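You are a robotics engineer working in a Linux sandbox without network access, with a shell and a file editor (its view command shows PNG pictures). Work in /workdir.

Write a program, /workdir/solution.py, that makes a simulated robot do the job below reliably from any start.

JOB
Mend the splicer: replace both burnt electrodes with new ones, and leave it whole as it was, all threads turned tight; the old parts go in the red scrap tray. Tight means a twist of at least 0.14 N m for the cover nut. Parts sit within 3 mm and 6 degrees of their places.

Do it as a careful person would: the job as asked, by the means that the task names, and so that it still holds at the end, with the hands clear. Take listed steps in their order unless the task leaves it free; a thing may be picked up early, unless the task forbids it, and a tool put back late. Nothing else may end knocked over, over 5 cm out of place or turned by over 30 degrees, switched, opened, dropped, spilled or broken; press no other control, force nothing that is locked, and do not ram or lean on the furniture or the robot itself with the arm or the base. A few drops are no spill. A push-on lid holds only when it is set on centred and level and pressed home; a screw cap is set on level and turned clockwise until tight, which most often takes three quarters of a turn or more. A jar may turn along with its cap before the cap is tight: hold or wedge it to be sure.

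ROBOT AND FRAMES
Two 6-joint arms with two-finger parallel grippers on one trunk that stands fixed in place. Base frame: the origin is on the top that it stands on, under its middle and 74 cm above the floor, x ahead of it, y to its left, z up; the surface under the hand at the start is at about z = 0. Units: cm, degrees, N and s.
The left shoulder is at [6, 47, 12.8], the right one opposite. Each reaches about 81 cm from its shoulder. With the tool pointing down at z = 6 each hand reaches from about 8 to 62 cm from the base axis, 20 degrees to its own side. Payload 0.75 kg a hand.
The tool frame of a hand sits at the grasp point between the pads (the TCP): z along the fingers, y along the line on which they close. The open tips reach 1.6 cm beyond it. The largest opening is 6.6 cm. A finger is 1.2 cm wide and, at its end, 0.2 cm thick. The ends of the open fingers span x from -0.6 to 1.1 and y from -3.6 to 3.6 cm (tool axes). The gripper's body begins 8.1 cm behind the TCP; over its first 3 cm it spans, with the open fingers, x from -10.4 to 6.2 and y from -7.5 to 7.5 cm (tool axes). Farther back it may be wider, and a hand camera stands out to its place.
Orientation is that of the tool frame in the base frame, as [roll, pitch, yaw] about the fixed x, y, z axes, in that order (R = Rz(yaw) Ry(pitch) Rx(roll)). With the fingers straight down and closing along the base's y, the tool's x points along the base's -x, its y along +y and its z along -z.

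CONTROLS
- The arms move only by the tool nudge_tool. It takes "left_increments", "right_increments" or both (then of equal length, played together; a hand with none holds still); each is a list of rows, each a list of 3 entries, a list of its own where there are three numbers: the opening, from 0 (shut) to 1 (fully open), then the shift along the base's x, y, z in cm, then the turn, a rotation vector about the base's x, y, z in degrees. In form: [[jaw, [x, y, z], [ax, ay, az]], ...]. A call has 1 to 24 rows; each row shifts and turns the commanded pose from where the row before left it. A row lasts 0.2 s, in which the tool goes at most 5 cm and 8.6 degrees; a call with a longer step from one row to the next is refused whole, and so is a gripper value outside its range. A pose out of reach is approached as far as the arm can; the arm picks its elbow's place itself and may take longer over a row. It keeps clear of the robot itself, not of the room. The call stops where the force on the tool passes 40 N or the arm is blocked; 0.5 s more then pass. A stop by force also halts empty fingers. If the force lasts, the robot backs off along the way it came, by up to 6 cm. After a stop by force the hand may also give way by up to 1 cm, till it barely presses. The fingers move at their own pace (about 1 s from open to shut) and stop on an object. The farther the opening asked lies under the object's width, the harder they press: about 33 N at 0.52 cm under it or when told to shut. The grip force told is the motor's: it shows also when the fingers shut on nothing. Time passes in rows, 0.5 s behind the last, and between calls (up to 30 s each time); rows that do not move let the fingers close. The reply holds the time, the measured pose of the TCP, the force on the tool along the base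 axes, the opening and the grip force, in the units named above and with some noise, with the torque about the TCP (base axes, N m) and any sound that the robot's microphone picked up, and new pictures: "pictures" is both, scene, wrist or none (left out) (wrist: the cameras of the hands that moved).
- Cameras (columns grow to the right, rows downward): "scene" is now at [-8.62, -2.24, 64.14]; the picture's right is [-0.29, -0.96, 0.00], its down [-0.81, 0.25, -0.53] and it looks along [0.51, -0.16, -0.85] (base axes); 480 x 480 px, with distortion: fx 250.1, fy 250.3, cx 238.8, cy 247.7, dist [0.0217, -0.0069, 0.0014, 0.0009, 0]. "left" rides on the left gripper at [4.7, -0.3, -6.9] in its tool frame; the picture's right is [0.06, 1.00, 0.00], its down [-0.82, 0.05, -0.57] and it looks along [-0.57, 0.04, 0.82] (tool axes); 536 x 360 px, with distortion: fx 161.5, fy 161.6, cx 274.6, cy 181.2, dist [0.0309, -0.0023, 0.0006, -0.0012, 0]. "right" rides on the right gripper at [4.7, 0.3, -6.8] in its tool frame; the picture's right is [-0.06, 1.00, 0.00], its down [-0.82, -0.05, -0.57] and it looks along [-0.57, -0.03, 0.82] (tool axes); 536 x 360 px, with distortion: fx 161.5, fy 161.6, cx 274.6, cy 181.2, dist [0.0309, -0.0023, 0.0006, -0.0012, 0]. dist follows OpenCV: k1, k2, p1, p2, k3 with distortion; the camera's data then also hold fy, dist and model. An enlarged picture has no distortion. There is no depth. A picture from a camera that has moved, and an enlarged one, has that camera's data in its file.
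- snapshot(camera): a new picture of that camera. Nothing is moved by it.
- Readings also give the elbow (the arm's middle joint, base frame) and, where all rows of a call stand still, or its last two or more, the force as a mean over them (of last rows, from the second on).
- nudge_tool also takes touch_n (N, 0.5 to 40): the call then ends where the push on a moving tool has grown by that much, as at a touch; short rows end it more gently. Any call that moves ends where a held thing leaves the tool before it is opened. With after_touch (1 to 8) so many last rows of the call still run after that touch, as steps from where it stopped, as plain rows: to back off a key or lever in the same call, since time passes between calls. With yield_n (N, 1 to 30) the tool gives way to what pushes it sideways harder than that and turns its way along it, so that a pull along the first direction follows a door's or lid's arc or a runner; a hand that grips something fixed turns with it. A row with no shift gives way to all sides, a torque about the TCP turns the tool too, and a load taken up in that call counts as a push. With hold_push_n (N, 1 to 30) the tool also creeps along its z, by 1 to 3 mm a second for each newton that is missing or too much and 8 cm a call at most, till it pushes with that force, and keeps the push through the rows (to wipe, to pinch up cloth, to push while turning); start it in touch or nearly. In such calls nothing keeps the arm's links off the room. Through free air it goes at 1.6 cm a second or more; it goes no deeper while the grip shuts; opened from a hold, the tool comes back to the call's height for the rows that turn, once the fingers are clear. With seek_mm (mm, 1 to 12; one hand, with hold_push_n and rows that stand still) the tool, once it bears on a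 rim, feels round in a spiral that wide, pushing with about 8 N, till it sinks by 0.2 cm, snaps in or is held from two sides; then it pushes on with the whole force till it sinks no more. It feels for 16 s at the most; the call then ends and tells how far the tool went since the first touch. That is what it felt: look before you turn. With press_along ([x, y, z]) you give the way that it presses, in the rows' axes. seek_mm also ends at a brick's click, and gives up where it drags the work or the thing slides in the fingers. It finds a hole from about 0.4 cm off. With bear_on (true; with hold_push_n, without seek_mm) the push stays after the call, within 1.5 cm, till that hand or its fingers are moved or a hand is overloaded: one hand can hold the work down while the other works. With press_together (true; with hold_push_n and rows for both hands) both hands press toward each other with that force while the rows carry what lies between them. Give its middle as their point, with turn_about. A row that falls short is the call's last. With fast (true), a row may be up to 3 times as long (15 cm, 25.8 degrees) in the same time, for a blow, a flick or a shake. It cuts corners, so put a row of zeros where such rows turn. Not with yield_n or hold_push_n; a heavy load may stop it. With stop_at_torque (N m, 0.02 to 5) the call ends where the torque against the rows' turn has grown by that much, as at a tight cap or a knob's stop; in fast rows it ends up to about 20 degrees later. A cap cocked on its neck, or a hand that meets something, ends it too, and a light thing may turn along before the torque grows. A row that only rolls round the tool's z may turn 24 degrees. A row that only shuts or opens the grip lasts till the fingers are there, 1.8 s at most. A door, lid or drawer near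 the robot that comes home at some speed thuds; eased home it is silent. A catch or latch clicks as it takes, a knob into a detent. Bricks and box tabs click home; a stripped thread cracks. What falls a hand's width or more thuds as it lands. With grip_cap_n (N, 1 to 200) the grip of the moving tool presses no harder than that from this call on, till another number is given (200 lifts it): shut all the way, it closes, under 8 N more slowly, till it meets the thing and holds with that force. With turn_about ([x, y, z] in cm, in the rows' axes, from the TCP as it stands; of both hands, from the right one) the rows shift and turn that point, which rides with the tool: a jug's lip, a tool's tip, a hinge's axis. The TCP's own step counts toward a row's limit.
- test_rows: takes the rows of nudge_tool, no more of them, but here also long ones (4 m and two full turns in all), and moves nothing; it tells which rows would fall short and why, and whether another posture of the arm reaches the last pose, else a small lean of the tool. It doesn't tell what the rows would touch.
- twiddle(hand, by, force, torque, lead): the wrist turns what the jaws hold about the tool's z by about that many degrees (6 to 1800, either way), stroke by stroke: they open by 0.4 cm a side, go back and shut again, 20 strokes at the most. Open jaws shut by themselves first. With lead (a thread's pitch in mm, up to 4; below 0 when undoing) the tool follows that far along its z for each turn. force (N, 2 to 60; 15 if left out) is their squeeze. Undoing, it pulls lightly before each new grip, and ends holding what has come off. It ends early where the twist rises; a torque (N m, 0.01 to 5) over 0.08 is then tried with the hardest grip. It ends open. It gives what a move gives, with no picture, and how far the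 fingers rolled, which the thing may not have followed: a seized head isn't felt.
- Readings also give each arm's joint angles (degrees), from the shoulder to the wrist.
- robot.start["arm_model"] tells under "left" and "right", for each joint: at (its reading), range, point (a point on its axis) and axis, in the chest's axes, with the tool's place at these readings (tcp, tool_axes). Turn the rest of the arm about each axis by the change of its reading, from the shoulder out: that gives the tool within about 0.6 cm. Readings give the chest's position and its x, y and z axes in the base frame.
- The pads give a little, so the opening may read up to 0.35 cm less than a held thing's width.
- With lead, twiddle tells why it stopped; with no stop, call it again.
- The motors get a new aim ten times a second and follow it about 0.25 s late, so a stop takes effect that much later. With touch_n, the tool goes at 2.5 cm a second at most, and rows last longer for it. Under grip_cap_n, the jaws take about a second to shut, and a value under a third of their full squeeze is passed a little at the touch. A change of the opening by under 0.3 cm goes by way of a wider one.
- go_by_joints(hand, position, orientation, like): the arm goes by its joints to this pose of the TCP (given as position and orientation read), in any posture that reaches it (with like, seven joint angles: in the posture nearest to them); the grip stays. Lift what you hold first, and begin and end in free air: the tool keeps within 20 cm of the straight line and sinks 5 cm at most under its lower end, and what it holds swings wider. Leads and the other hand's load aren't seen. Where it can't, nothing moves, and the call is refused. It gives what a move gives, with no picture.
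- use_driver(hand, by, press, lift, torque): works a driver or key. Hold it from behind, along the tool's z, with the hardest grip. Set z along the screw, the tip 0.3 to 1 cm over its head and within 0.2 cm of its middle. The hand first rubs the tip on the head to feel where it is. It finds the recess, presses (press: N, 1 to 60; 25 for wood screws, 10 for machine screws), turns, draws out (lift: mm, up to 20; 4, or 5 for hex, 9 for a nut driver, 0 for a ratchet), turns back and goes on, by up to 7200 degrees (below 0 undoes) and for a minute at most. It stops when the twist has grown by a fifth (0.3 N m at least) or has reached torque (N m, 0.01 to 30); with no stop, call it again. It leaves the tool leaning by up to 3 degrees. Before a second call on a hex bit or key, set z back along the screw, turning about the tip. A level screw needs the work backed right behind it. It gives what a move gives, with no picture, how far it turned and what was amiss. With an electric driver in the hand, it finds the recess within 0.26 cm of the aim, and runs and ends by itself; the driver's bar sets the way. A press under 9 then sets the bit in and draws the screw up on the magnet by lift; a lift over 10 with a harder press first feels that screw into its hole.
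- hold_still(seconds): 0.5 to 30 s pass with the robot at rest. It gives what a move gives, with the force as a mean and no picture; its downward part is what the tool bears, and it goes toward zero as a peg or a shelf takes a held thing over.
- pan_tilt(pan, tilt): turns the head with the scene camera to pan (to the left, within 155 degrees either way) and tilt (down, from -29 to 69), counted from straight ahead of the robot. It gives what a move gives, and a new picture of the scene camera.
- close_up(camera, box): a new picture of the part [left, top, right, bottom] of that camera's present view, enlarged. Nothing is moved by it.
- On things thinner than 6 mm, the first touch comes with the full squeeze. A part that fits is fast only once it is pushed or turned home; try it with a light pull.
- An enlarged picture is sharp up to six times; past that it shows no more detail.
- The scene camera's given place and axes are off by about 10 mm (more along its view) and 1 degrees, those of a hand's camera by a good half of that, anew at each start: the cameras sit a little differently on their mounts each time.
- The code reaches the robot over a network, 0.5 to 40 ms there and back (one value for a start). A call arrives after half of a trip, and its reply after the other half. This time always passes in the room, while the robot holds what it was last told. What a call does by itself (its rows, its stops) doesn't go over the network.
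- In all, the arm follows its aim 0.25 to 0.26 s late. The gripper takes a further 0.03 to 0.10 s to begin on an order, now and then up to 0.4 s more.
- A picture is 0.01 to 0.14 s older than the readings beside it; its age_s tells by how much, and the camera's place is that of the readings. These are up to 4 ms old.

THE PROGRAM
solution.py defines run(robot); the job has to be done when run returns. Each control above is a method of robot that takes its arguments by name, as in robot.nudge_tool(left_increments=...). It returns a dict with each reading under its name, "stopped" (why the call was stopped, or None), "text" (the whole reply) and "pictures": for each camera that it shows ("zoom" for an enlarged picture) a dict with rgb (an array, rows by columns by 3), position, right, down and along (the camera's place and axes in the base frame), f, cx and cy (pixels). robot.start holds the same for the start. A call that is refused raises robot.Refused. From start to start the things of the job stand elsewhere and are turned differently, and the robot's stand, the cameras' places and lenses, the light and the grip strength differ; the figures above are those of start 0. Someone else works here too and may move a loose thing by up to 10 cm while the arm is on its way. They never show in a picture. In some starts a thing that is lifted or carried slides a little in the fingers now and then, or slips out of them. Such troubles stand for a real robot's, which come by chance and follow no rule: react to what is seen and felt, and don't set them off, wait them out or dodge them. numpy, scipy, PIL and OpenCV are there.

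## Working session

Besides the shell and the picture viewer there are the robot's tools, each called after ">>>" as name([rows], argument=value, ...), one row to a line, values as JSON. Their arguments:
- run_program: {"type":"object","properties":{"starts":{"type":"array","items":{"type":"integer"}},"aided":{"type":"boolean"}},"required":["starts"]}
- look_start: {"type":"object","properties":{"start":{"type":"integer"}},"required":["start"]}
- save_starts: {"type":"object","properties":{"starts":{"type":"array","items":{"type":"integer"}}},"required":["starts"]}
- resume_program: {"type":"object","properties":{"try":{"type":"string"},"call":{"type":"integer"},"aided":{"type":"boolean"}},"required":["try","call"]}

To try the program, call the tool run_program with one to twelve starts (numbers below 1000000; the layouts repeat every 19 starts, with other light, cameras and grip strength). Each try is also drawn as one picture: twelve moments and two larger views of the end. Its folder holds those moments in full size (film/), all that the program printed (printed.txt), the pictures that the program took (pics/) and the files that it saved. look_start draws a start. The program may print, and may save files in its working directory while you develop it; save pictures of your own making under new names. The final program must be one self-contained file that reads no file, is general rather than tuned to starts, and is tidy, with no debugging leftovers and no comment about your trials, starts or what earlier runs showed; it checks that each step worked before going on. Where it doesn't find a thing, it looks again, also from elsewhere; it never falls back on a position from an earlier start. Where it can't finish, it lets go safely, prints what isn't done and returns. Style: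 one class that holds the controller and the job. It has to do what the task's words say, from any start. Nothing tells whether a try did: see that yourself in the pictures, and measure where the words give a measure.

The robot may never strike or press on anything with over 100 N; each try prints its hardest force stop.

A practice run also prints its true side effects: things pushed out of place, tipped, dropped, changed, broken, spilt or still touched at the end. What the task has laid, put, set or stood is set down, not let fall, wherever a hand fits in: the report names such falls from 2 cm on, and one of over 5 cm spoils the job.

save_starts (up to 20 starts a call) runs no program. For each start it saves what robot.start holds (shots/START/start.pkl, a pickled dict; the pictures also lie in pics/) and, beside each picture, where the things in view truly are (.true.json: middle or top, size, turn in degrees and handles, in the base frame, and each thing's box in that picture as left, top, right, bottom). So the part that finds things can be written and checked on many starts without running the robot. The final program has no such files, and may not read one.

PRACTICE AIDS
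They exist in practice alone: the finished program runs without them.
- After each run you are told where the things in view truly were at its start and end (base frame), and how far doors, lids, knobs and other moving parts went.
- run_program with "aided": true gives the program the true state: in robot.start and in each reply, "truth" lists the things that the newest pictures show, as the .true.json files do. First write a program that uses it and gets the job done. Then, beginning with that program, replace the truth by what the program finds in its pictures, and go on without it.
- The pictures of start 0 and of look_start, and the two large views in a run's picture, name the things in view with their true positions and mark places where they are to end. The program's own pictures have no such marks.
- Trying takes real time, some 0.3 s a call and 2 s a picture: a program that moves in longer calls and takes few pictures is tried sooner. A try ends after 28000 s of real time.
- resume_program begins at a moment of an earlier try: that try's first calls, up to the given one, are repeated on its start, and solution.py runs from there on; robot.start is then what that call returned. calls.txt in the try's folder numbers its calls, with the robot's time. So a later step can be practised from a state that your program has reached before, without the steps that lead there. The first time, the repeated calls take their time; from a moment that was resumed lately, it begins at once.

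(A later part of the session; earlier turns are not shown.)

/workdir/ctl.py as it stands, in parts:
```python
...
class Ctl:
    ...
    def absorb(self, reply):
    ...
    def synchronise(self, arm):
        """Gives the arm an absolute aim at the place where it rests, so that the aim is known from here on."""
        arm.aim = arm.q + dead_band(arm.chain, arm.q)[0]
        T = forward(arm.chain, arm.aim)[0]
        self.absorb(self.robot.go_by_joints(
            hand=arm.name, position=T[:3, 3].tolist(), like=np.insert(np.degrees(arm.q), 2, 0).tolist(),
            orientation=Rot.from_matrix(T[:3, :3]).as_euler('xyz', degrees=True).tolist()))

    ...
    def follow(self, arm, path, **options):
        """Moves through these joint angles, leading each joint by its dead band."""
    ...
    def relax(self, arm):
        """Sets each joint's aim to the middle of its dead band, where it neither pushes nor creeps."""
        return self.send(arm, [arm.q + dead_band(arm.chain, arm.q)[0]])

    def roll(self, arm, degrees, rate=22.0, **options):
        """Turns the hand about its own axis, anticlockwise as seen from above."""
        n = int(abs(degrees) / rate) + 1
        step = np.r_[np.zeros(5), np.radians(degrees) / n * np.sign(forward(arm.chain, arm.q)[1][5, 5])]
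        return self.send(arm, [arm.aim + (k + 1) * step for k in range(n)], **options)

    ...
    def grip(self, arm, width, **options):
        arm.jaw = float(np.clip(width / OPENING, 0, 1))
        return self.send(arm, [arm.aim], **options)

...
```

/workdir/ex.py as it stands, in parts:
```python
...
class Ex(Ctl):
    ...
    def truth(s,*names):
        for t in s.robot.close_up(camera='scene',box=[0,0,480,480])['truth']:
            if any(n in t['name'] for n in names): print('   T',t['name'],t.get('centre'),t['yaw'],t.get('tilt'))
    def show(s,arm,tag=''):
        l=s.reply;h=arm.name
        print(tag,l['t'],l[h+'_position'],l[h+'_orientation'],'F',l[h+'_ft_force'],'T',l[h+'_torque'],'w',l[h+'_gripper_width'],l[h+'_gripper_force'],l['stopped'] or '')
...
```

```bash
cd /workdir && cat vis.py && cat models.py && cat dbg.py
```

```text
from types import SimpleNamespace as NS
import cv2
import numpy as np
from scipy.spatial import ConvexHull
from scipy.spatial.transform import Rotation as Rot


def pose(p=(0, 0, 0), R=None):
    T = np.eye(4)
    T[:3, 3] = p
    if R is not None:
        T[:3, :3] = R
    return T


def turn(vector):
    return Rot.from_rotvec(vector).as_matrix()


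def yawed(degrees):
    return turn([0, 0, np.radians(degrees)])


def inv(T):
    return pose(-T[:3, :3].T @ T[:3, 3], T[:3, :3].T)


def apply(T, P):
    return np.asarray(P, float) @ T[:3, :3].T + T[:3, 3]


def solid(points, colour, track=1.0):
    """A convex body: its corners, face planes, and the edges between its faces."""
    points = np.array(points, float)
    hull = ConvexHull(points)
    planes, face = [], []
    for eq in hull.equations:
        same = [k for k, p in enumerate(planes) if np.abs(p - eq).max() < 1e-4]
        face.append(same[0] if same else len(planes))
        if not same:
            planes.append(eq)
    edges = {tuple(sorted(np.delete(tri, k))) + tuple(sorted((face[t], face[n])))
             for t, tri in enumerate(hull.simplices) for k, n in enumerate(hull.neighbors[t])
             if face[t] != face[n]}
    return NS(points=points, planes=np.array(planes), edges=np.array(sorted(edges)),
              colour=np.array(colour, float), track=track)


def box(x, y, z, colour, track=1.0):
    return solid([(a, b, c) for a in x for b in y for c in z], colour, track)


def lathe(x, y, rings, colour, track=1.0, sides=16):
    angles = np.arange(sides) * 2 * np.pi / sides
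    return solid([(x + r * np.cos(a), y + r * np.sin(a), z) for r, z in rings for a in angles],
                 colour, track)


def features(rgb):
    """Log brightness and two hues that do not depend on the brightness."""
    r, g, b = np.moveaxis(np.asarray(rgb, np.float32), -1, 0)
    total = r + g + b + 45
    return np.stack([np.log(total), 3 * (r - g) / total, 3 * ((r + g) / 2 - b) / total], -1)


def make_view(pic):
    rgb = np.ascontiguousarray(pic['rgb']).astype(np.float32)
    axes = Rot.from_matrix(np.c_[pic['right'], pic['down'], pic['along']]).as_matrix()
    return NS(rgb=rgb, f=float(pic['f']), c=np.array([pic['cx'], pic['cy']], float),
              size=np.array(rgb.shape[1::-1]), T=pose(pic['position'], axes))


def project(view, P):
    return view.c + view.f * P[..., :2] / np.maximum(P[..., 2:], 0.1)


def rays(view, uv):
    uv = np.asarray(uv, float)
    return np.concatenate([(uv - view.c) / view.f, np.ones(uv.shape[:-1] + (1,))], -1)


def sample(image, uv):
    uv = np.ascontiguousarray(uv, np.float32)
    return cv2.remap(image, uv[..., 0], uv[..., 1], cv2.INTER_LINEAR, borderMode=cv2.BORDER_REPLICATE)


def cast(scene, directions):
    """Depth, body and height of the face normal where rays from the camera meet the scene."""
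    bodies = [(s, T) for model, T in scene for s in model]
    depth = np.full(len(directions), np.inf)
    index = np.full(len(directions), -1)
    up = np.ones(len(directions))
    for k, (s, T) in enumerate(bodies):
        normals = s.planes[:, :3] @ T[:3, :3].T
        rate = directions @ normals.T
        t = (normals @ T[:3, 3] - s.planes[:, 3]) / np.where(np.abs(rate) < 1e-9, 1e-9, rate)
        entering = np.where(rate < 0, t, -np.inf)
        near, far = entering.max(1), np.where(rate >= 0, t, np.inf).min(1)
        hit = (near < far) & (near > 0) & (near < depth)
        depth[hit], index[hit] = near[hit], k
        up[hit] = s.planes[entering[hit].argmax(1), 2]
    return depth, index, up, [s for s, _ in bodies]


def outline(view, model, T, others, backdrop, gap=5.0):
    """Points on the model's visible edges, with the change of colour expected across each."""
    eye = inv(T)[:3, 3]
    ends, weight, ident = [], [], []
    for k, s in enumerate(model):
        if not s.track:
            continue
        front = s.planes[:, :3] @ eye + s.planes[:, 3] > 0
        a, b = s.edges[:, 2], s.edges[:, 3]
        sharp = (s.planes[a, :3] * s.planes[b, :3]).sum(1) < 0.6
        for i, j in s.edges[(front[a] != front[b]) | (front[a] & sharp), :2]:
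            ends.append(s.points[[i, j]])
            weight.append(s.track)
            ident.append((k, i, j))
    ends = np.array(ends)
    seen = apply(T, ends)
    length = np.linalg.norm(np.diff(project(view, seen), axis=1)[:, 0], axis=1)
    count = np.where(seen[..., 2].min(1) > 0.5, np.clip(np.round(length / gap), length > 2, 120), 0).astype(int)
    edge = np.repeat(np.arange(len(ends)), count)
    along = np.concatenate([(np.arange(n) + 0.5) / max(n, 1) for n in count])
    P = ends[edge, 0] + along[:, None] * (ends[edge, 1] - ends[edge, 0])
    Q = apply(T, P)
    uv = project(view, Q)
    tangent = project(view, seen[edge, 1]) - project(view, seen[edge, 0])
    normal = tangent[:, ::-1] * [1, -1] / np.linalg.norm(tangent, axis=1, keepdims=True)
    keep = ((uv > 4) & (uv < view.size - 5)).all(1)
    P, Q, uv, normal, edge, along = (x[keep] for x in (P, Q, uv, normal, edge, along))
    probes = uv + np.array([-2.2, -0.6, 0.6, 2.2])[:, None, None] * normal
    depth, index, up, bodies = cast([(model, T)] + list(others), rays(view, probes).reshape(-1, 3))
    depth, index, up = (x.reshape(4, -1) for x in (depth, index, up))
    colours = np.array([s.colour for s in bodies] + [backdrop], float)[index]
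    shaded = features(colours * (0.55 + 0.45 * np.clip(up, 0, 1))[..., None])
    change = shaded[2] - shaded[1]
    hue = np.linalg.norm(change[:, 1:], axis=1)
    scale = np.where(hue > 0.4, 0.3, 1.0)
    change[:, 0] *= scale
    strength = np.linalg.norm(change, axis=1)
    plain = np.maximum(np.abs(shaded[0] - shaded[1]).max(1), np.abs(shaded[3] - shaded[2]).max(1)) < 0.25
    own = np.array(ident, int).reshape(-1, 3)[edge]
    keep = ((depth[1:3] > Q[:, 2] - 0.25).all(0) & (index[1:3] == own[:, 0]).any(0) & plain & (strength > 0.2))
    alike = (colours[1] == colours[2]).all(1)
    weight = np.array(weight)[edge] * np.where(alike, 0.35, 1.0)
    direction = change / np.maximum(strength, 1e-6)[:, None]
    direction[:, 0] *= scale
    return NS(P=P[keep], normal=normal[keep], direction=direction[keep], strength=strength[keep],
              weight=weight[keep], own=own[keep], along=along[keep])


def agreement(edges, change):
    """How well measured changes of colour (one row for each edge point) match the expected ones."""
    got = (change * edges.direction[:, None]).sum(-1) / np.minimum(edges.strength, 1.0)[:, None]
    return np.clip(2.2 * got, -0.3, 1.0)


def find_steps(view, edges, uv, reach):
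    """Along each edge normal: the places of colour steps and how well each matches."""
    offsets = np.arange(-reach - 3, reach + 3.01, 0.5)
    line = uv[:, None] + offsets[None, :, None] * edges.normal[:, None]
    side = edges.normal[:, None, ::-1] * [1, -1]
    profile = sum(sample(view.rgb, line + k * side) for k in (-1.5, -0.5, 0.5, 1.5)) / 4
    slope = np.linalg.norm(profile[:, 4:] + profile[:, 3:-1] - profile[:, 1:-3] - profile[:, :-4], axis=2)
    left, mid, right = slope[:, 3:-5], slope[:, 4:-4], slope[:, 5:-3]
    feat = features(profile)
    match = agreement(edges, feat[:, 11:-1] - feat[:, 1:-11])
    match = np.where((mid >= left) & (mid > right) & (match > 0.2), match, 0)
    shift = 0.25 * (left - right) / np.minimum(left - 2 * mid + right, -1e-6)
    return offsets[6:-6] + np.clip(shift, -0.25, 0.25), match


def moved(T, pivot, delta):
    """T shifted by delta[:3] and turned by delta[3:] about the pivot, all in its own axes."""
    R = turn(delta[3:])
    return T @ pose(delta[:3] + pivot - R @ pivot, R)


def refine(view, edges, T, prior, pivot, spread, reach):
    """Robust least squares of the edge points onto the colour steps, under a prior on the pose."""
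    uv = project(view, apply(T, edges.P))
    places, match = find_steps(view, edges, uv, reach)
    rows = np.arange(len(uv))
    for width in np.geomspace(max(reach / 2, 1.0), 0.8, 6):
        Q = apply(T, edges.P)
        now = ((project(view, Q) - uv) * edges.normal).sum(1)
        merit = match / (1 + ((places - now[:, None]) / width) ** 2)
        best = merit.argmax(1)
        error = places[rows, best] - now
        w = edges.weight * match[rows, best] / (1 + (error / width) ** 2) ** 2
        pull = np.c_[edges.normal, -(edges.normal * Q[:, :2]).sum(1) / Q[:, 2]] * (view.f / Q[:, 2:])
        pull = pull @ T[:3, :3]
        J = np.c_[pull, np.cross(edges.P - pivot, pull)]
        D = inv(prior) @ T
        off = np.r_[apply(D, pivot) - pivot, Rot.from_matrix(D[:3, :3]).as_rotvec()]
        info = (J.T * w) @ J / (2 * width ** 2) + spread
        T = moved(T, pivot, np.linalg.solve(info, (J.T * w) @ error / (2 * width ** 2) - spread @ off))
    good = (match[rows, best] > 0) & (np.abs(error) < 1.3)
    return NS(T=T, quality=float(edges.weight @ good / edges.weight.sum()), info=info, edges=edges, good=good, use=(match[rows, best] > 0) & (np.abs(error) < 3),
              found=uv + places[rows, best][:, None] * edges.normal, doubt=float(off @ spread @ off))


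def search(view, edges, T, pivot, sigma, rng):
    """A few poses around T at which the edge points meet the expected colours best."""
    pick = rng.permutation(len(edges.P))[:220]
    few = NS(**{k: v[pick] for k, v in vars(edges).items()})
    pixels = view.f / apply(T, few.P)[:, 2].mean()
    centres, scale = np.zeros((1, 6)), 1.0
    for _ in range(3):
        blur = float(np.clip(0.25 * scale * pixels * sigma[:3].max(), 1.2, 5.0))
        feat = features(cv2.GaussianBlur(view.rgb, (0, 0), 0.6 * blur))
        deltas = centres[rng.integers(len(centres), size=1200)] + 1.3 * scale * sigma * rng.normal(size=(1200, 6))
        deltas[:len(centres)] = centres
        P = np.einsum('hij,nj->nhi', turn(deltas[:, 3:]), few.P - pivot) + pivot + deltas[:, :3]
        uv = project(view, apply(T, P))
        step = (1 + blur) * few.normal[:, None]
        score = few.weight @ agreement(few, sample(feat, uv + step) - sample(feat, uv - step)) / few.weight.sum()
        score -= 0.004 * ((deltas / sigma) ** 2).sum(1)
        centres, scale = deltas[np.argsort(-score)[:12]], 0.4 * scale
    return [moved(T, pivot, delta) for delta in centres[[0, 4, 9]]]


def fit(view, model, prior, others, sigma, backdrop, pivot=(0, 0, 0)):
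    """The model's pose in the camera frame; sigma is the prior's spread (cm, degrees) in the model's axes."""
    sigma = np.r_[sigma[:3], np.radians(sigma[3:])]
    pivot, spread = np.array(pivot, float), np.diag(sigma ** -2.0)
    failed = NS(T=prior, quality=0.0, info=spread, doubt=0.0, edges=None)
    edges = outline(view, model, prior, others, backdrop)
    if len(edges.P) < 12:
        return failed
    starts = [prior] + search(view, edges, prior, pivot, sigma, np.random.default_rng(0))
    result = max((refine(view, edges, T, prior, pivot, spread, 6) for T in starts),
                 key=lambda r: r.quality - 0.004 * r.doubt)
    for reach in (5, 3):
        edges = outline(view, model, result.T, others, backdrop, 4.0)
        if len(edges.P) < 12:
            return failed
        result = refine(view, edges, result.T, prior, pivot, spread, reach)
    return result
from vis import *
GREY,DARK,PLATE,BLUE,BRASS,GREEN=(160,163,165),(62,62,64),(88,88,88),(55,90,210),(235,190,50),(20,160,50)
STEEL,BLACK,MAT,ORANGE,WHITE=(185,185,185),(30,32,30),(65,160,115),(230,130,50),(235,235,230)
D=dict(rx=5.6,ry=5.2,rh=0.47,px=4.9,py=4.5,b0=2.27,b1=4.6,bw=0.9,bh=0.8,cx=2.69,cw=1.1,ch=1.7,
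 gx0=-2.5,gx1=-1.1,gy=3.6,gh=0.95,gs=0.58,gw=0.7,gsh=0.95,gs0=0.2,nr=1.1,nh=1.6,nl=0.7,nc=0.75,
 )
def splicer(d=D):
    d=NS(**d)
    m=[box((-7,7),(-7,7),(-10,0),GREY,0),box((-d.px,d.px),(-d.py,d.py),(0,0.02),PLATE)]
    for s in(-1,1):
        m.append(box((s*d.b0,s*d.b1),(-d.bw,d.bw),(0,d.bh),BLUE))
        m.append(box((s*(d.rx-.35),s*d.rx),(-d.ry,d.ry),(0,d.rh),DARK))
        m.append(box((-d.rx,d.rx),(s*(d.ry-.35),s*d.ry),(0,d.rh),DARK))
    return m
def cover(d=D,y=0):
    d=NS(**d); return [box((-d.cx,d.cx),(y-d.cw,y+d.cw),(0,d.ch),BRASS)]
def bridge(d=D,z=0):
    d=NS(**d); return [box((d.gx0,d.gx1),(-d.gy,d.gy),(z,z+d.gh),GREEN),box((d.gx1,d.gs),(-d.gw,d.gw),(z+d.gs0,z+d.gsh),GREEN)]
def nut(d=D,x=0,y=0,z=0,track=1):
    d=NS(**d); return [lathe(x,y,[(d.nr,z+d.nl),(d.nr,z+d.nh)],STEEL,track),lathe(x,y,[(d.nc,z),(d.nc,z+d.nl)],STEEL,track)]
PAD_X=0.3
def fingers(width,track=1.0):
    g=width/2
    return [solid([(x*a+PAD_X,s*(g+y),z) for a in(-1,1) for x,y,z in((.5,0,1.6),(.5,.153,1.6),(2.38,.508,-3.4),(1.4,2.43,-3.4))],BLACK,track) for s in(-1,1)]
def nominal(h):
    sg=1 if h=='left' else -1
    return pose([4.7,-.3*sg,-6.8],Rot.from_matrix(np.array([[.06*sg,.998,0],[-.817,.049*sg,-.575],[-.574,.035*sg,.818]]).T).as_matrix())
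BROWN,SOOT,CREAM,WHITE=(170,105,70),(50,35,30),(250,250,235),(245,245,240)
def deck():
    m=splicer()
    for s in(-1,1):
        m.append(box((s*.4,s*1.7),(-.42,.42),(0,.55),CREAM))
        for a in(-1,1):
            m.append(box((a*.7,a*.9),(s*1.6,s*3.8),(0,.3),BRASS))
            m.append(box((-.9,.9),(s*2.7+a*.9,s*2.7+a*1.1),(0,.3),BRASS))
        m.append(lathe(1.8,s*2.7,[(.3,0),(.3,2.0),(.2,2.22)],STEEL,0,8))
        m.append(lathe(-1.8,s*2.7,[(.25,0),(.25,2.4),(.15,2.6)],STEEL,0,8))
    return m
def electrode(block=WHITE,needle=WHITE):
    return [box((-.6,.6),(-.8,.8),(0,1.2),block),solid([(r*np.cos(a),y,.62+r*np.sin(a)) for a in np.arange(6)*np.pi/3 for r,y in((.09,-.8),(.09,-2.05),(.04,-2.4))],needle)]
def cover2():
    return [box((s*.97,s*2.68),(-1.1,1.1),(0,1.7),BRASS) for s in(-1,1)]+[box((-.97,.97),(-1.1,1.1),(1.3,1.7),BRASS)]
def placed(model,T):
    return [NS(**{**vars(s),'points':apply(T,s.points),'planes':s.planes@inv(T)}) for s in model]
def nut2(track=1):
    return [lathe(0,0,[(.98,1.77),(.98,1.8)],(225,225,225),track),lathe(0,0,[(1.08,.8),(1.08,1.55),(.97,1.77)],(100,100,100),0),lathe(0,0,[(.75,0),(.75,.8)],(100,100,100),0,8)]
from models import *
import pickle
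np.set_printoptions(precision=2,suppress=True,linewidth=200)
def load(f,h='left'):
    D=pickle.load(open(f+'.pkl','rb')); v=make_view(D['pic']); r=D['read']
    v.tool=pose(r[h+'_position'],Rot.from_euler('xyz',r[h+'_orientation'],degrees=True).as_matrix())
    v.width=r[h+'_gripper_width']; v.read=r; v.truth=D['truth']; return v
def draw(v,res,k=2,im=None):
    if im is None: im=cv2.resize(v.rgb.astype(np.uint8),None,fx=k,fy=k,interpolation=cv2.INTER_CUBIC)
    if res.edges is not None:
        uv=project(v,apply(res.T,res.edges.P))
        for p,g in zip(uv,res.good): cv2.circle(im,tuple(int(a*8) for a in (p+.5)*k-.5),9,(0,255,255) if g else (255,0,0),-1,16,3)
    return im
def wire(v,model,T,k=2,im=None,col=(255,0,255)):
    if im is None: im=cv2.resize(v.rgb.astype(np.uint8),None,fx=k,fy=k,interpolation=cv2.INTER_CUBIC)
    for s in model:
        uv=(project(v,apply(T,s.points))+.5)*k-.5
        for i,j,_,_ in s.edges: cv2.line(im,tuple(int(a*8) for a in uv[i]),tuple(int(a*8) for a in uv[j]),col,1,16,3)
    return im
def six(T): return np.r_[T[:3,3],Rot.from_matrix(T[:3,:3]).as_rotvec(degrees=True)]
def shape_fit(items,d,names,damp=0.02):
    "items: (view, builder(d), result); adjusts the named sizes together with all poses"
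    from scipy.optimize import least_squares
    def pts(b,dd,e):
        m=b(dd); return np.array([m[k].points[i]+(m[k].points[j]-m[k].points[i])*a for (k,i,j),a in zip(e.own,e.along)])
    pre=[]
    for v,b,r in items:
        P0=pts(b,d,r.edges); pre.append((P0,np.array([(pts(b,{**d,n:d[n]+.01},r.edges)-P0)/.01 for n in names])))
    def res(x):
        out=[x[:len(names)]*damp*10]
        for k,((v,b,r),(P0,G)) in enumerate(zip(items,pre)):
            dl=x[len(names)+6*k:][:6]
            T=moved(r.T,np.zeros(3),dl); P=P0+np.tensordot(x[:len(names)],G,1)
            e=((project(v,apply(T,P))-r.found)*r.edges.normal).sum(1)
            out.append((e*np.sqrt(r.edges.weight))[r.use]); out.append(dl*getattr(r,'hold',0.01))
        return np.concatenate(out)
    s=least_squares(res,np.zeros(len(names)+6*len(items)),loss='soft_l1',f_scale=0.5)
    for k,(v,b,r) in enumerate(items): r.T=moved(r.T,np.zeros(3),s.x[len(names)+6*k:][:6])
    return {**d,**{n:round(float(d[n]+x),3) for n,x in zip(names,s.x)}},np.median(np.abs(s.fun))
```

```bash
cd /workdir && tail -n 25 runs/021_start0/calls.txt | cut -c1-250; cat runs/021_start0/printed.txt | tail -n 30; cat > solution.py <<'EOF'
import sys,time; sys.path.insert(0,'/workdir')
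from ex import *
def run(robot):
    c=Ex(robot);a=c.arms['left'];a.jaw=0;c.synchronise(a);c.verbose=False;a.lean=np.radians([-1.48,-1.14,0]);c.absorb(c.reply)
    c.show(a,'start');c.truth('nut','splicer')
    for k in range(9):
        c.follow(a,[a.q+np.radians([0,.15,0,0,0,0])]);c.show(a,'push')
        done=c.roll(a,-150-np.degrees(a.q[5]),rate=6.5,stop_at_torque=.16);c.show(a,'turn');print(np.degrees(a.q[5]));c.truth('nut','splicer')
        if not done: break
        c.relax(a);c.grip(a,3.2);c.roll(a,300);c.grip(a,0);assert a.width>1.8
    print(c.reply['text'])
    for k in range(8):
        c.roll(a,-2);c.show(a,'tight');print(np.degrees(a.aim-a.q)[5],np.degrees(a.q[5]));c.truth('nut','splicer')
EOF
```

```text
390 520.1 s nudge_tool
391 521.0 s nudge_tool
392 522.0 s nudge_tool
393 522.9 s nudge_tool
394 523.9 s nudge_tool
395 524.8 s nudge_tool
396 525.7 s nudge_tool
397 526.4 s nudge_tool
398 528.0 s nudge_tool
399 529.1 s nudge_tool
400 529.1 s close_up
401 530.9 s nudge_tool
402 533.1 s nudge_tool
403 534.2 s nudge_tool
404 534.2 s close_up
405 536.0 s nudge_tool
406 537.0 s nudge_tool
407 537.9 s nudge_tool
408 538.8 s nudge_tool
409 539.7 s nudge_tool
410 540.7 s nudge_tool
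411 541.8 s nudge_tool
412 542.5 s nudge_tool
413 542.5 s close_up
414 542.6 s close_up
a0 q 0.95 [  7.37  23.83   0.41   0.01   0.   -82.13] in hand [   0.32   -0.06   -5.73    0.18    0.15 -140.02] w 3.4
a1 q 0.78 [  7.33  23.82   0.31  -0.02   0.   -82.13] in hand [   0.29    0.11   -2.57    0.07   -0.07 -140.12] w 3.4
a2 q 0.54 [  7.1   23.66   2.3    0.03  -0.23 -82.23] in hand [   0.11   -0.03   -0.92   -0.48   -0.47 -139.92] w 2.08
b0 q 0.84 0.61 S [ 19.71   3.08  10.09 -82.05] part in S [ 1.91  2.69  2.75  0.19 -0.07 -0.17] w 2.08
before [ 1.86  2.6   2.61 -0.03 -0.01 -0.07]
   lower 1 [ 0.05  0.12 -0.24] [ 4.4 -9.8  9.3]
short 0.8811383187125501 by reading [ 1.97  2.58  2.57  0.14 -0.42 -0.07] 128.16163515152985
   T cover nut [16.9, 0.8, 12.6] -83.0 0
   T cover nut [22.3, 1.4, 13.1] 94.0 0
b1 q 0.84 0.57 S [ 19.73   3.1   10.1  -82.06] part in S [ 1.93  2.58  2.52  0.1  -0.46 -0.05] w 2.09
Traceback (most recent call last):
  File "solution.py", line 24, in run
    assert sh<.7
           ^^^^^
AssertionError
```

>>> resume_program(try="021_start0", call=412, aided=true)

```text
start 0: the program crashed; ended at 717 s after 65 calls; force stops 0; side effects: mend nut is still touched; picture: runs/022_start0/film.png
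truly, at the start (base frame, cm): splicer body middle [18.7, 2.2, 6.3], turned -89.0 degrees; new electrode middle [11.6, -15.7, 0.6], turned -150.0 degrees; new electrode middle [24.8, -9.0, 0.6], turned -50.0 degrees; wind hood middle [18.8, 2.2, 12.9], turned -89.0 degrees; red scrap tray top [19.5, -27.0, 0.4], turned -90.0 degrees; leaflet middle [39.8, -12.6, 13.3], turned -91.0 degrees; red scrap tray middle [19.5, -27.0, 1.3], turned -90.0 degrees; electrode holder middle [6.0, -23.5, 0.5], turned -90.0 degrees
truly, at the end (base frame, cm): splicer body middle [18.7, 1.0, 6.9], turned -72.0 degrees; new electrode middle [11.6, -15.7, 0.6], turned -150.0 degrees; electrode cover middle [16.3, -0.3, 11.4], turned -72.0 degrees; new electrode middle [24.8, -9.0, 0.6], turned -50.0 degrees; electrode cover middle [21.4, 1.4, 11.4], turned -72.0 degrees; mirror bridge middle [29.4, 26.5, 0.5], turned -90.0 degrees; cover nut middle [16.9, -2.1, 12.9], turned -72.0 degrees; cover nut middle [22.1, -0.5, 12.9], turned 83.0 degrees; wind hood middle [18.4, 24.4, 2.9], turned -90.0 degrees; burnt electrode middle [17.1, 0.0, 11.1], turned -72.0 degrees; burnt electrode middle [20.7, 1.2, 11.1], turned 108.0 degrees; red scrap tray top [19.5, -27.0, 0.4], turned -90.0 degrees; leaflet middle [39.8, -12.6, 13.3], turned -91.0 degrees; red scrap tray middle [19.5, -27.0, 1.3], turned -90.0 degrees; electrode holder middle [6.0, -23.5, 0.5], turned -90.0 degrees
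, -0.03] w 2.1 10.3 
turn 578.4 [22.64, 1.63, 15.01] [-177.9, 0.7, -40.1] F [-4.1, 11.1, -0.4] T [-0.19, -0.2, 0.07] w 2.1 9.4 
-149.61969800727354
   T splicer body [19.3, 2.9, 6.3] -83.0 0
   T cover nut [16.9, 0.8, 12.6] -83.0 0
   T cover nut [22.3, 1.4, 12.9] -121.0 0
push 592.0 [22.62, 1.57, 15.19] [-179.5, 1.9, -100.2] F [0.2, 0.2, 7.8] T [0.18, 0.15, -0.02] w 2.09 9.6 
turn 602.5 [22.72, 1.57, 15.0] [-177.9, 0.8, -40.2] F [-2.1, 5.7, 2.7] T [0.21, -0.03, 0.03] w 2.09 10.0 
-149.81225168595898
   T splicer body [19.3, 2.9, 6.3] -83.0 0
   T cover nut [16.9, 0.8, 12.6] -83.0 0
   T cover nut [22.3, 1.4, 12.9] -50.0 0
push 616.5 [22.63, 1.59, 15.04] [-179.6, 2.3, -100.5] F [-0.3, 0.0, 6.7] T [0.15, 0.16, 0.0] w 2.1 9.0 
turn 627.0 [22.64, 1.65, 14.79] [-177.7, 1.2, -40.5] F [2.0, -6.8, 10.7] T [0.22, 0.09, 0.07] w 2.1 10.0 
-150.07032574538343
   T splicer body [19.3, 2.9, 6.3] -83.0 0
   T cover nut [16.9, 0.8, 12.6] -83.0 0
   T cover nut [22.3, 1.4, 12.8] 16.0 0
push 641.1 [22.63, 1.59, 14.71] [-179.7, 2.5, -100.9] F [-2.1, 4.8, 5.6] T [-0.07, 0.1, 0.0] w 2.1 9.4 
turn 651.7 [22.62, 1.63, 14.55] [-177.5, 1.4, -40.1] F [1.3, -3.0, 9.6] T [0.24, 0.15, 0.05] w 2.1 9.5 
-149.61821345246713
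   T splicer body [19.3, 2.9, 6.3] -83.0 0
   T cover nut [16.9, 0.8, 12.6] -83.0 0
   T cover nut [22.3, 1.4, 12.7] 82.0 0
push 666.4 [22.66, 1.66, 14.64] [-179.9, 3.1, -100.2] F [-3.7, 9.4, 4.0] T [-0.18, 0.03, 0.0] w 2.1 9.7 
turn 676.8 [22.58, 1.67, 14.47] [-177.1, 1.5, -40.1] F [-3.7, 8.8, 1.7] T [-0.19, -0.04, 0.01] w 2.09 9.6 
-149.4662068018634
   T splicer body [19.3, 2.9, 6.3] -83.0 0
   T cover nut [16.9, 0.8, 12.6] -83.0 0
   T cover nut [22.3, 1.4, 12.6] 145.0 0
push 690.4 [22.66, 1.71, 14.6] [-179.8, 3.3, -99.9] F [-1.7, 4.3, 5.3] T [0.01, 0.09, 0.01] w 2.1 10.0 
turn 703.3 [23.43, 1.23, 14.4] [-177.7, 0.4, -38.8] F [5.1, -11.4, 2.7] T [-0.13, -0.08, 0.16] w 1.54 7.9 
-148.8816779192788
   T splicer body [19.2, 3.0, 6.4] -83.0 1
   T cover nut [16.9, 1.0, 12.7] -83.0 1
   T cover nut [22.2, 1.7, 12.7] 84.0 1
Traceback (most recent call last):
  File "solution.py", line 10, in run
    c.relax(a);c.grip(a,3.2);c.roll(a,300);c.grip(a,0);assert a.width>1.8
                                                              ^^^^^^^^^^^
AssertionError
```

```bash
cd /workdir && cat runs/022_start0/printed.txt | head -20
```

```text
start 543.3 [22.66, 1.71, 15.17] [179.9, 1.8, -122.2] F [0.1, -0.1, -1.8] T [-0.05, 0.05, -0.03] w 2.09 10.5 
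   T splicer body [19.3, 2.9, 6.3] -83.0 0
   T cover nut [16.9, 0.8, 12.6] -83.0 0
   T cover nut [22.3, 1.4, 13.1] 94.0 0
push 544.2 [22.66, 1.71, 15.17] [179.9, 1.8, -122.2] F [0.5, -0.6, 7.8] T [0.14, 0.16, 0.02] w 2.09 9.9 
turn 554.1 [22.59, 1.68, 15.05] [-178.0, 0.6, -40.2] F [0.6, -4.6, 9.7] T [0.29, 0.09, 0.05] w 2.11 10.6 
-149.6927533035805
   T splicer body [19.3, 2.9, 6.3] -83.0 0
   T cover nut [16.9, 0.8, 12.6] -83.0 0
   T cover nut [22.3, 1.4, 13.0] 176.0 0
push 567.9 [22.62, 1.63, 15.08] [-179.3, 1.9, -100.4] F [-2.0, 5.7, 5.0] T [0.01, 0.14, -0.03] w 2.1 10.3 
turn 578.4 [22.64, 1.63, 15.01] [-177.9, 0.7, -40.1] F [-4.1, 11.1, -0.4] T [-0.19, -0.2, 0.07] w 2.1 9.4 
-149.61969800727354
   T splicer body [19.3, 2.9, 6.3] -83.0 0
   T cover nut [16.9, 0.8, 12.6] -83.0 0
   T cover nut [22.3, 1.4, 12.9] -121.0 0
push 592.0 [22.62, 1.57, 15.19] [-179.5, 1.9, -100.2] F [0.2, 0.2, 7.8] T [0.18, 0.15, -0.02] w 2.09 9.6 
turn 602.5 [22.72, 1.57, 15.0] [-177.9, 0.8, -40.2] F [-2.1, 5.7, 2.7] T [0.21, -0.03, 0.03] w 2.09 10.0 
-149.81225168595898
   T splicer body [19.3, 2.9, 6.3] -83.0 0
```

View /workdir/runs/022_start0/film.png

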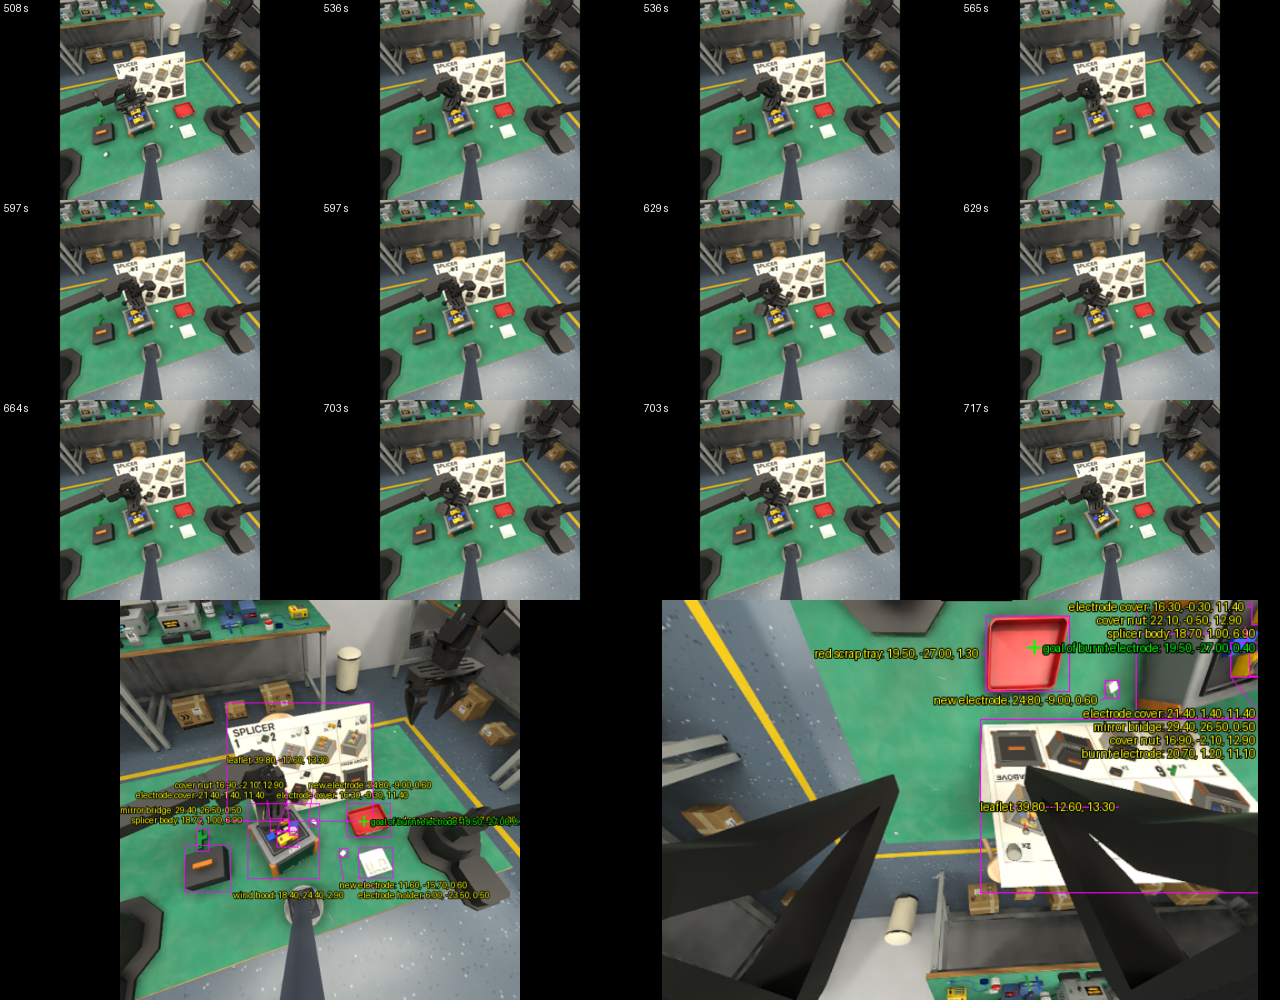

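```bash
cd /workdir && tail -n 22 runs/022_start0/calls.txt | cut -c1-250; cat > solution.py <<'EOF'
import sys,time; sys.path.insert(0,'/workdir')
from ex import *
def run(robot):
    c=Ex(robot);a=c.arms['left'];a.jaw=0;c.synchronise(a);c.verbose=False;a.lean=np.radians([-1.48,-1.14,0]);c.absorb(c.reply)
    def tr():
        return [(t['name'][:5],t['centre'],t['yaw'],t.get('tilt')) for t in robot.close_up(camera='scene',box=[0,0,480,480])['truth'] if 'splicer' in t['name'] or ('nut' in t['name'] and t['centre'][0]>20)]
    c.grip(a,0,grip_cap_n=200);c.show(a,'start');print(tr())
    c.follow(a,[a.q+np.radians([0,.15,0,0,0,0])])
    c.roll(a,-40);c.show(a,'turn');print(tr())
    for k in range(22):
        c.roll(a,-3);c.show(a,'tight');print('   lag %.2f q %.2f'%(np.degrees(a.aim-a.q)[5],np.degrees(a.q[5])),tr() if k%2 else '',c.reply.get('sound'))
    print(c.reply['text'])
EOF
```

```text
456 654.2 s nudge_tool
457 659.6 s nudge_tool
458 663.7 s nudge_tool
459 665.4 s nudge_tool
460 666.4 s nudge_tool
461 671.7 s nudge_tool
462 676.8 s nudge_tool
463 676.8 s close_up
464 677.6 s nudge_tool
465 678.5 s nudge_tool
466 683.8 s nudge_tool
467 688.0 s nudge_tool
468 689.5 s nudge_tool
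469 690.4 s nudge_tool
470 698.2 s nudge_tool
471 703.3 s nudge_tool
472 703.3 s close_up
473 704.2 s nudge_tool
474 705.6 s nudge_tool
475 710.9 s nudge_tool
476 715.0 s nudge_tool
477 717.2 s nudge_tool
```

>>> resume_program(try="022_start0", call=468, aided=true)

```text
start 0: the program ran to its end; ended at 710 s after 39 calls; force stops 0; side effects: mend nut is still touched; picture: runs/023_start0/film.png
truly, at the start (base frame, cm): splicer body middle [18.7, 2.2, 6.3], turned -89.0 degrees; new electrode middle [11.6, -15.7, 0.6], turned -150.0 degrees; new electrode middle [24.8, -9.0, 0.6], turned -50.0 degrees; wind hood middle [18.8, 2.2, 12.9], turned -89.0 degrees; red scrap tray top [19.5, -27.0, 0.4], turned -90.0 degrees; leaflet middle [39.8, -12.6, 13.3], turned -91.0 degrees; red scrap tray middle [19.5, -27.0, 1.3], turned -90.0 degrees; electrode holder middle [6.0, -23.5, 0.5], turned -90.0 degrees
truly, at the end (base frame, cm): splicer body middle [19.3, 2.9, 6.3], turned -83.0 degrees; new electrode middle [11.6, -15.7, 0.6], turned -150.0 degrees; electrode cover middle [16.7, 2.5, 10.9], turned -83.0 degrees; new electrode middle [24.8, -9.0, 0.6], turned -50.0 degrees; electrode cover middle [22.0, 3.2, 10.8], turned -83.0 degrees; mirror bridge middle [29.4, 26.5, 0.5], turned -90.0 degrees; cover nut middle [16.9, 0.8, 12.6], turned -83.0 degrees; cover nut middle [22.3, 1.4, 12.6], turned 75.0 degrees; wind hood middle [18.4, 24.4, 2.9], turned -90.0 degrees; burnt electrode middle [17.5, 2.7, 10.6], turned -83.0 degrees; burnt electrode middle [21.3, 3.1, 10.6], turned 97.0 degrees; red scrap tray top [19.5, -27.0, 0.4], turned -90.0 degrees; leaflet middle [39.8, -12.6, 13.3], turned -91.0 degrees; red scrap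 tray middle [19.5, -27.0, 1.3], turned -90.0 degrees; electrode holder middle [6.0, -23.5, 0.5], turned -90.0 degrees
ht 703.4 [22.86, 1.63, 14.58] [177.0, 1.0, -177.4] F [1.8, -4.4, 7.7] T [0.13, 0.01, 0.2] w 2.05 32.2 
   lag -1.34 q 73.02  None
tight 704.2 [22.86, 1.63, 14.57] [177.0, 0.8, 179.9] F [1.7, -4.0, 8.6] T [0.17, -0.03, 0.27] w 2.04 32.9 
   lag -1.60 q 70.29 [('splic', [19.3, 2.9, 6.3], -83.0, 0), ('cover', [22.3, 1.4, 12.6], 79.0, 0)] None
tight 704.9 [22.86, 1.62, 14.56] [177.0, 0.7, 177.3] F [2.1, -5.8, 7.3] T [0.18, 0.02, 0.3] w 2.04 32.4 
   lag -2.02 q 67.70  None
tight 705.6 [22.87, 1.61, 14.56] [177.0, 0.5, 174.5] F [-2.2, 3.7, 0.7] T [-0.04, 0.07, 0.37] w 2.05 32.6 
   lag -2.18 q 64.86 [('splic', [19.3, 2.9, 6.3], -83.0, 0), ('cover', [22.3, 1.4, 12.6], 77.0, 0)] None
tight 706.4 [22.88, 1.6, 14.56] [176.9, 0.4, 171.7] F [-0.6, 4.2, 1.3] T [-0.03, 0.14, 0.38] w 2.04 31.9 
   lag -2.40 q 62.08  None
tight 707.1 [22.93, 1.57, 14.56] [176.9, 0.4, 168.4] F [-1.9, 5.4, 0.0] T [-0.1, 0.04, 0.33] w 2.04 32.6 
   lag -2.12 q 58.81 [('splic', [19.3, 2.9, 6.3], -83.0, 0), ('cover', [22.3, 1.4, 12.6], 75.0, 0)] None
tight 707.9 [22.95, 1.54, 14.56] [176.9, 0.3, 164.9] F [0.1, 3.3, 1.0] T [-0.29, -0.03, 0.26] w 2.05 32.8 
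   lag -1.64 q 55.32  None
tight 708.8 [22.91, 1.54, 14.56] [176.9, 0.1, 161.9] F [-0.8, 1.5, 1.8] T [-0.01, 0.01, 0.26] w 2.04 32.3 
   lag -1.66 q 52.34 [('splic', [19.3, 2.9, 6.3], -83.0, 0), ('cover', [22.3, 1.4, 12.6], 75.0, 0)] None
tight 709.6 [22.93, 1.51, 14.56] [177.0, -0.1, 158.2] F [-0.9, 2.6, 1.0] T [-0.27, -0.01, 0.13] w 2.05 32.7 
   lag -0.92 q 48.60  None
tight 710.3 [22.88, 1.52, 14.56] [176.9, -0.2, 155.6] F [0.0, -1.9, 3.3] T [-0.31, 0.0, 0.18] w 2.04 32.7 
   lag -1.41 q 46.09 [('splic', [19.3, 2.9, 6.3], -83.0, 0), ('cover', [22.3, 1.4, 12.6], 75.0, 0)] None
t: 710.3
left_position: [22.88, 1.52, 14.56]
left_orientation: [176.9, -0.2, 155.6]
left_ft_force: [0.0, -1.9, 3.3]
left_torque: [-0.31, 0.0, 0.18]
left_gripper_width: 2.04
left_gripper_force: 32.7
left_joint angles: [70.4, 28.2, 0.0, 65.6, -1.9, 88.7, 46.1]
left_elbow: [12.5, 28.7, 36.41]
right_position: [27.23, -38.58, 32.98]
right_orientation: [179.9, -0.3, -179.8]
right_ft_force: [0.3, -0.3, 0.1]
right_torque: [-0.02, 0.0, -0.01]
right_gripper_width: 6.6
right_gripper_force: 0.0
right_joint angles: [21.4, -21.4, 0.0, 91.9, 0.2, 109.8, 21.2]
right_elbow: [1.0, -49.0, 42.88]
left joints allow a turn about the tool's z of: [220.0, -130.0]
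chest position: [0.0, 0.01, 12.8]
chest axes: [[1.0, 0.0, 0.0], [0.0, 1.0, 0.0], [0.0, 0.0, 1.0]]
head pan, tilt: [-16.9, 57.8]
```

```bash
cd /workdir && cat runs/023_start0/printed.txt
```

```text
start 691.0 [22.65, 1.71, 14.6] [-179.8, 3.3, -99.9] F [2.9, -9.9, 6.8] T [0.29, 0.04, 0.01] w 2.04 32.2 
[('splic', [19.3, 2.9, 6.3], -83.0, 0), ('cover', [22.3, 1.4, 12.6], 145.0, 0)]
turn 693.7 [22.7, 1.67, 14.6] [178.1, 2.9, -139.4] F [-3.1, 8.2, 2.7] T [-0.27, -0.15, 0.07] w 2.04 32.4 
[('splic', [19.3, 2.9, 6.3], -83.0, 0), ('cover', [22.3, 1.4, 12.6], 106.0, 0)]
tight 694.4 [22.7, 1.67, 14.6] [177.9, 2.8, -142.4] F [-2.0, 5.7, 3.0] T [-0.16, -0.19, 0.03] w 2.04 32.4 
   lag -0.60 q 108.28  None
tight 695.1 [22.7, 1.67, 14.6] [177.8, 2.7, -145.4] F [-3.1, 5.4, 3.8] T [-0.12, -0.22, 0.04] w 2.04 32.0 
   lag -0.61 q 105.30 [('splic', [19.3, 2.9, 6.3], -83.0, 0), ('cover', [22.3, 1.4, 12.6], 100.0, 0)] None
tight 695.9 [22.7, 1.67, 14.6] [177.7, 2.5, -148.2] F [-2.1, 5.4, 3.9] T [-0.12, -0.18, 0.06] w 2.05 32.6 
   lag -0.78 q 102.46  None
tight 696.6 [22.72, 1.66, 14.58] [177.5, 2.4, -151.4] F [-1.6, 4.8, 3.1] T [-0.03, -0.14, 0.09] w 2.05 33.0 
   lag -0.57 q 99.25 [('splic', [19.3, 2.9, 6.3], -83.0, 0), ('cover', [22.3, 1.4, 12.6], 94.0, 0)] None
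tight 697.4 [22.72, 1.66, 14.57] [177.4, 2.3, -154.2] F [-0.4, -0.2, 6.1] T [0.03, -0.11, 0.13] w 2.05 32.7 
   lag -0.78 q 96.46  None
tight 698.1 [22.72, 1.66, 14.57] [177.3, 2.1, -156.9] F [-0.4, 0.1, 6.1] T [0.06, -0.09, 0.12] w 2.05 32.9 
   lag -1.04 q 93.73 [('splic', [19.3, 2.9, 6.3], -83.0, 0), ('cover', [22.3, 1.4, 12.6], 88.0, 0)] None
tight 698.9 [22.72, 1.65, 14.57] [177.2, 2.0, -159.5] F [-0.9, 0.1, 5.8] T [0.16, -0.09, 0.21] w 2.05 32.2 
   lag -1.46 q 91.14  None
tight 699.6 [22.72, 1.65, 14.57] [177.2, 1.9, -162.3] F [0.0, -1.0, 6.7] T [0.14, -0.06, 0.25] w 2.05 32.5 
   lag -1.67 q 88.36 [('splic', [19.3, 2.9, 6.3], -83.0, 0), ('cover', [22.3, 1.4, 12.6], 83.0, 0)] None
tight 700.4 [22.73, 1.65, 14.57] [177.1, 1.7, -165.1] F [0.4, -0.5, 6.3] T [0.07, -0.08, 0.27] w 2.05 32.6 
   lag -1.83 q 85.52  None
tight 701.2 [22.77, 1.65, 14.59] [177.0, 1.5, -168.3] F [-0.9, 1.6, 6.1] T [0.03, -0.09, 0.22] w 2.05 32.3 
   lag -1.57 q 82.25 [('splic', [19.3, 2.9, 6.3], -83.0, 0), ('cover', [22.3, 1.4, 12.6], 80.0, 0)] None
tight 701.9 [22.82, 1.65, 14.59] [177.0, 1.4, -171.5] F [0.3, -1.2, 6.5] T [0.1, -0.04, 0.19] w 2.04 33.2 
   lag -1.34 q 79.02  None
tight 702.7 [22.87, 1.65, 14.58] [177.0, 1.2, -174.7] F [1.5, -4.9, 7.2] T [0.17, -0.03, 0.17] w 2.05 32.2 
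   lag -1.06 q 75.74 [('splic', [19.3, 2.9, 6.3], -83.0, 0), ('cover', [22.3, 1.4, 12.6], 80.0, 0)] None
tight 703.4 [22.86, 1.63, 14.58] [177.0, 1.0, -177.4] F [1.8, -4.4, 7.7] T [0.13, 0.01, 0.2] w 2.05 32.2 
   lag -1.34 q 73.02  None
tight 704.2 [22.86, 1.63, 14.57] [177.0, 0.8, 179.9] F [1.7, -4.0, 8.6] T [0.17, -0.03, 0.27] w 2.04 32.9 
   lag -1.60 q 70.29 [('splic', [19.3, 2.9, 6.3], -83.0, 0), ('cover', [22.3, 1.4, 12.6], 79.0, 0)] None
tight 704.9 [22.86, 1.62, 14.56] [177.0, 0.7, 177.3] F [2.1, -5.8, 7.3] T [0.18, 0.02, 0.3] w 2.04 32.4 
   lag -2.02 q 67.70  None
tight 705.6 [22.87, 1.61, 14.56] [177.0, 0.5, 174.5] F [-2.2, 3.7, 0.7] T [-0.04, 0.07, 0.37] w 2.05 32.6 
   lag -2.18 q 64.86 [('splic', [19.3, 2.9, 6.3], -83.0, 0), ('cover', [22.3, 1.4, 12.6], 77.0, 0)] None
tight 706.4 [22.88, 1.6, 14.56] [176.9, 0.4, 171.7] F [-0.6, 4.2, 1.3] T [-0.03, 0.14, 0.38] w 2.04 31.9 
   lag -2.40 q 62.08  None
tight 707.1 [22.93, 1.57, 14.56] [176.9, 0.4, 168.4] F [-1.9, 5.4, 0.0] T [-0.1, 0.04, 0.33] w 2.04 32.6 
   lag -2.12 q 58.81 [('splic', [19.3, 2.9, 6.3], -83.0, 0), ('cover', [22.3, 1.4, 12.6], 75.0, 0)] None
tight 707.9 [22.95, 1.54, 14.56] [176.9, 0.3, 164.9] F [0.1, 3.3, 1.0] T [-0.29, -0.03, 0.26] w 2.05 32.8 
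   lag -1.64 q 55.32  None
tight 708.8 [22.91, 1.54, 14.56] [176.9, 0.1, 161.9] F [-0.8, 1.5, 1.8] T [-0.01, 0.01, 0.26] w 2.04 32.3 
   lag -1.66 q 52.34 [('splic', [19.3, 2.9, 6.3], -83.0, 0), ('cover', [22.3, 1.4, 12.6], 75.0, 0)] None
tight 709.6 [22.93, 1.51, 14.56] [177.0, -0.1, 158.2] F [-0.9, 2.6, 1.0] T [-0.27, -0.01, 0.13] w 2.05 32.7 
   lag -0.92 q 48.60  None
tight 710.3 [22.88, 1.52, 14.56] [176.9, -0.2, 155.6] F [0.0, -1.9, 3.3] T [-0.31, 0.0, 0.18] w 2.04 32.7 
   lag -1.41 q 46.09 [('splic', [19.3, 2.9, 6.3], -83.0, 0), ('cover', [22.3, 1.4, 12.6], 75.0, 0)] None
t: 710.3
left_position: [22.88, 1.52, 14.56]
left_orientation: [176.9, -0.2, 155.6]
left_ft_force: [0.0, -1.9, 3.3]
left_torque: [-0.31, 0.0, 0.18]
left_gripper_width: 2.04
left_gripper_force: 32.7
left_joint angles: [70.4, 28.2, 0.0, 65.6, -1.9, 88.7, 46.1]
left_elbow: [12.5, 28.7, 36.41]
right_position: [27.23, -38.58, 32.98]
right_orientation: [179.9, -0.3, -179.8]
right_ft_force: [0.3, -0.3, 0.1]
right_torque: [-0.02, 0.0, -0.01]
right_gripper_width: 6.6
right_gripper_force: 0.0
right_joint angles: [21.4, -21.4, 0.0, 91.9, 0.2, 109.8, 21.2]
right_elbow: [1.0, -49.0, 42.88]
left joints allow a turn about the tool's z of: [220.0, -130.0]
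chest position: [0.0, 0.01, 12.8]
chest axes: [[1.0, 0.0, 0.0], [0.0, 1.0, 0.0], [0.0, 0.0, 1.0]]
head pan, tilt: [-16.9, 57.8]
```

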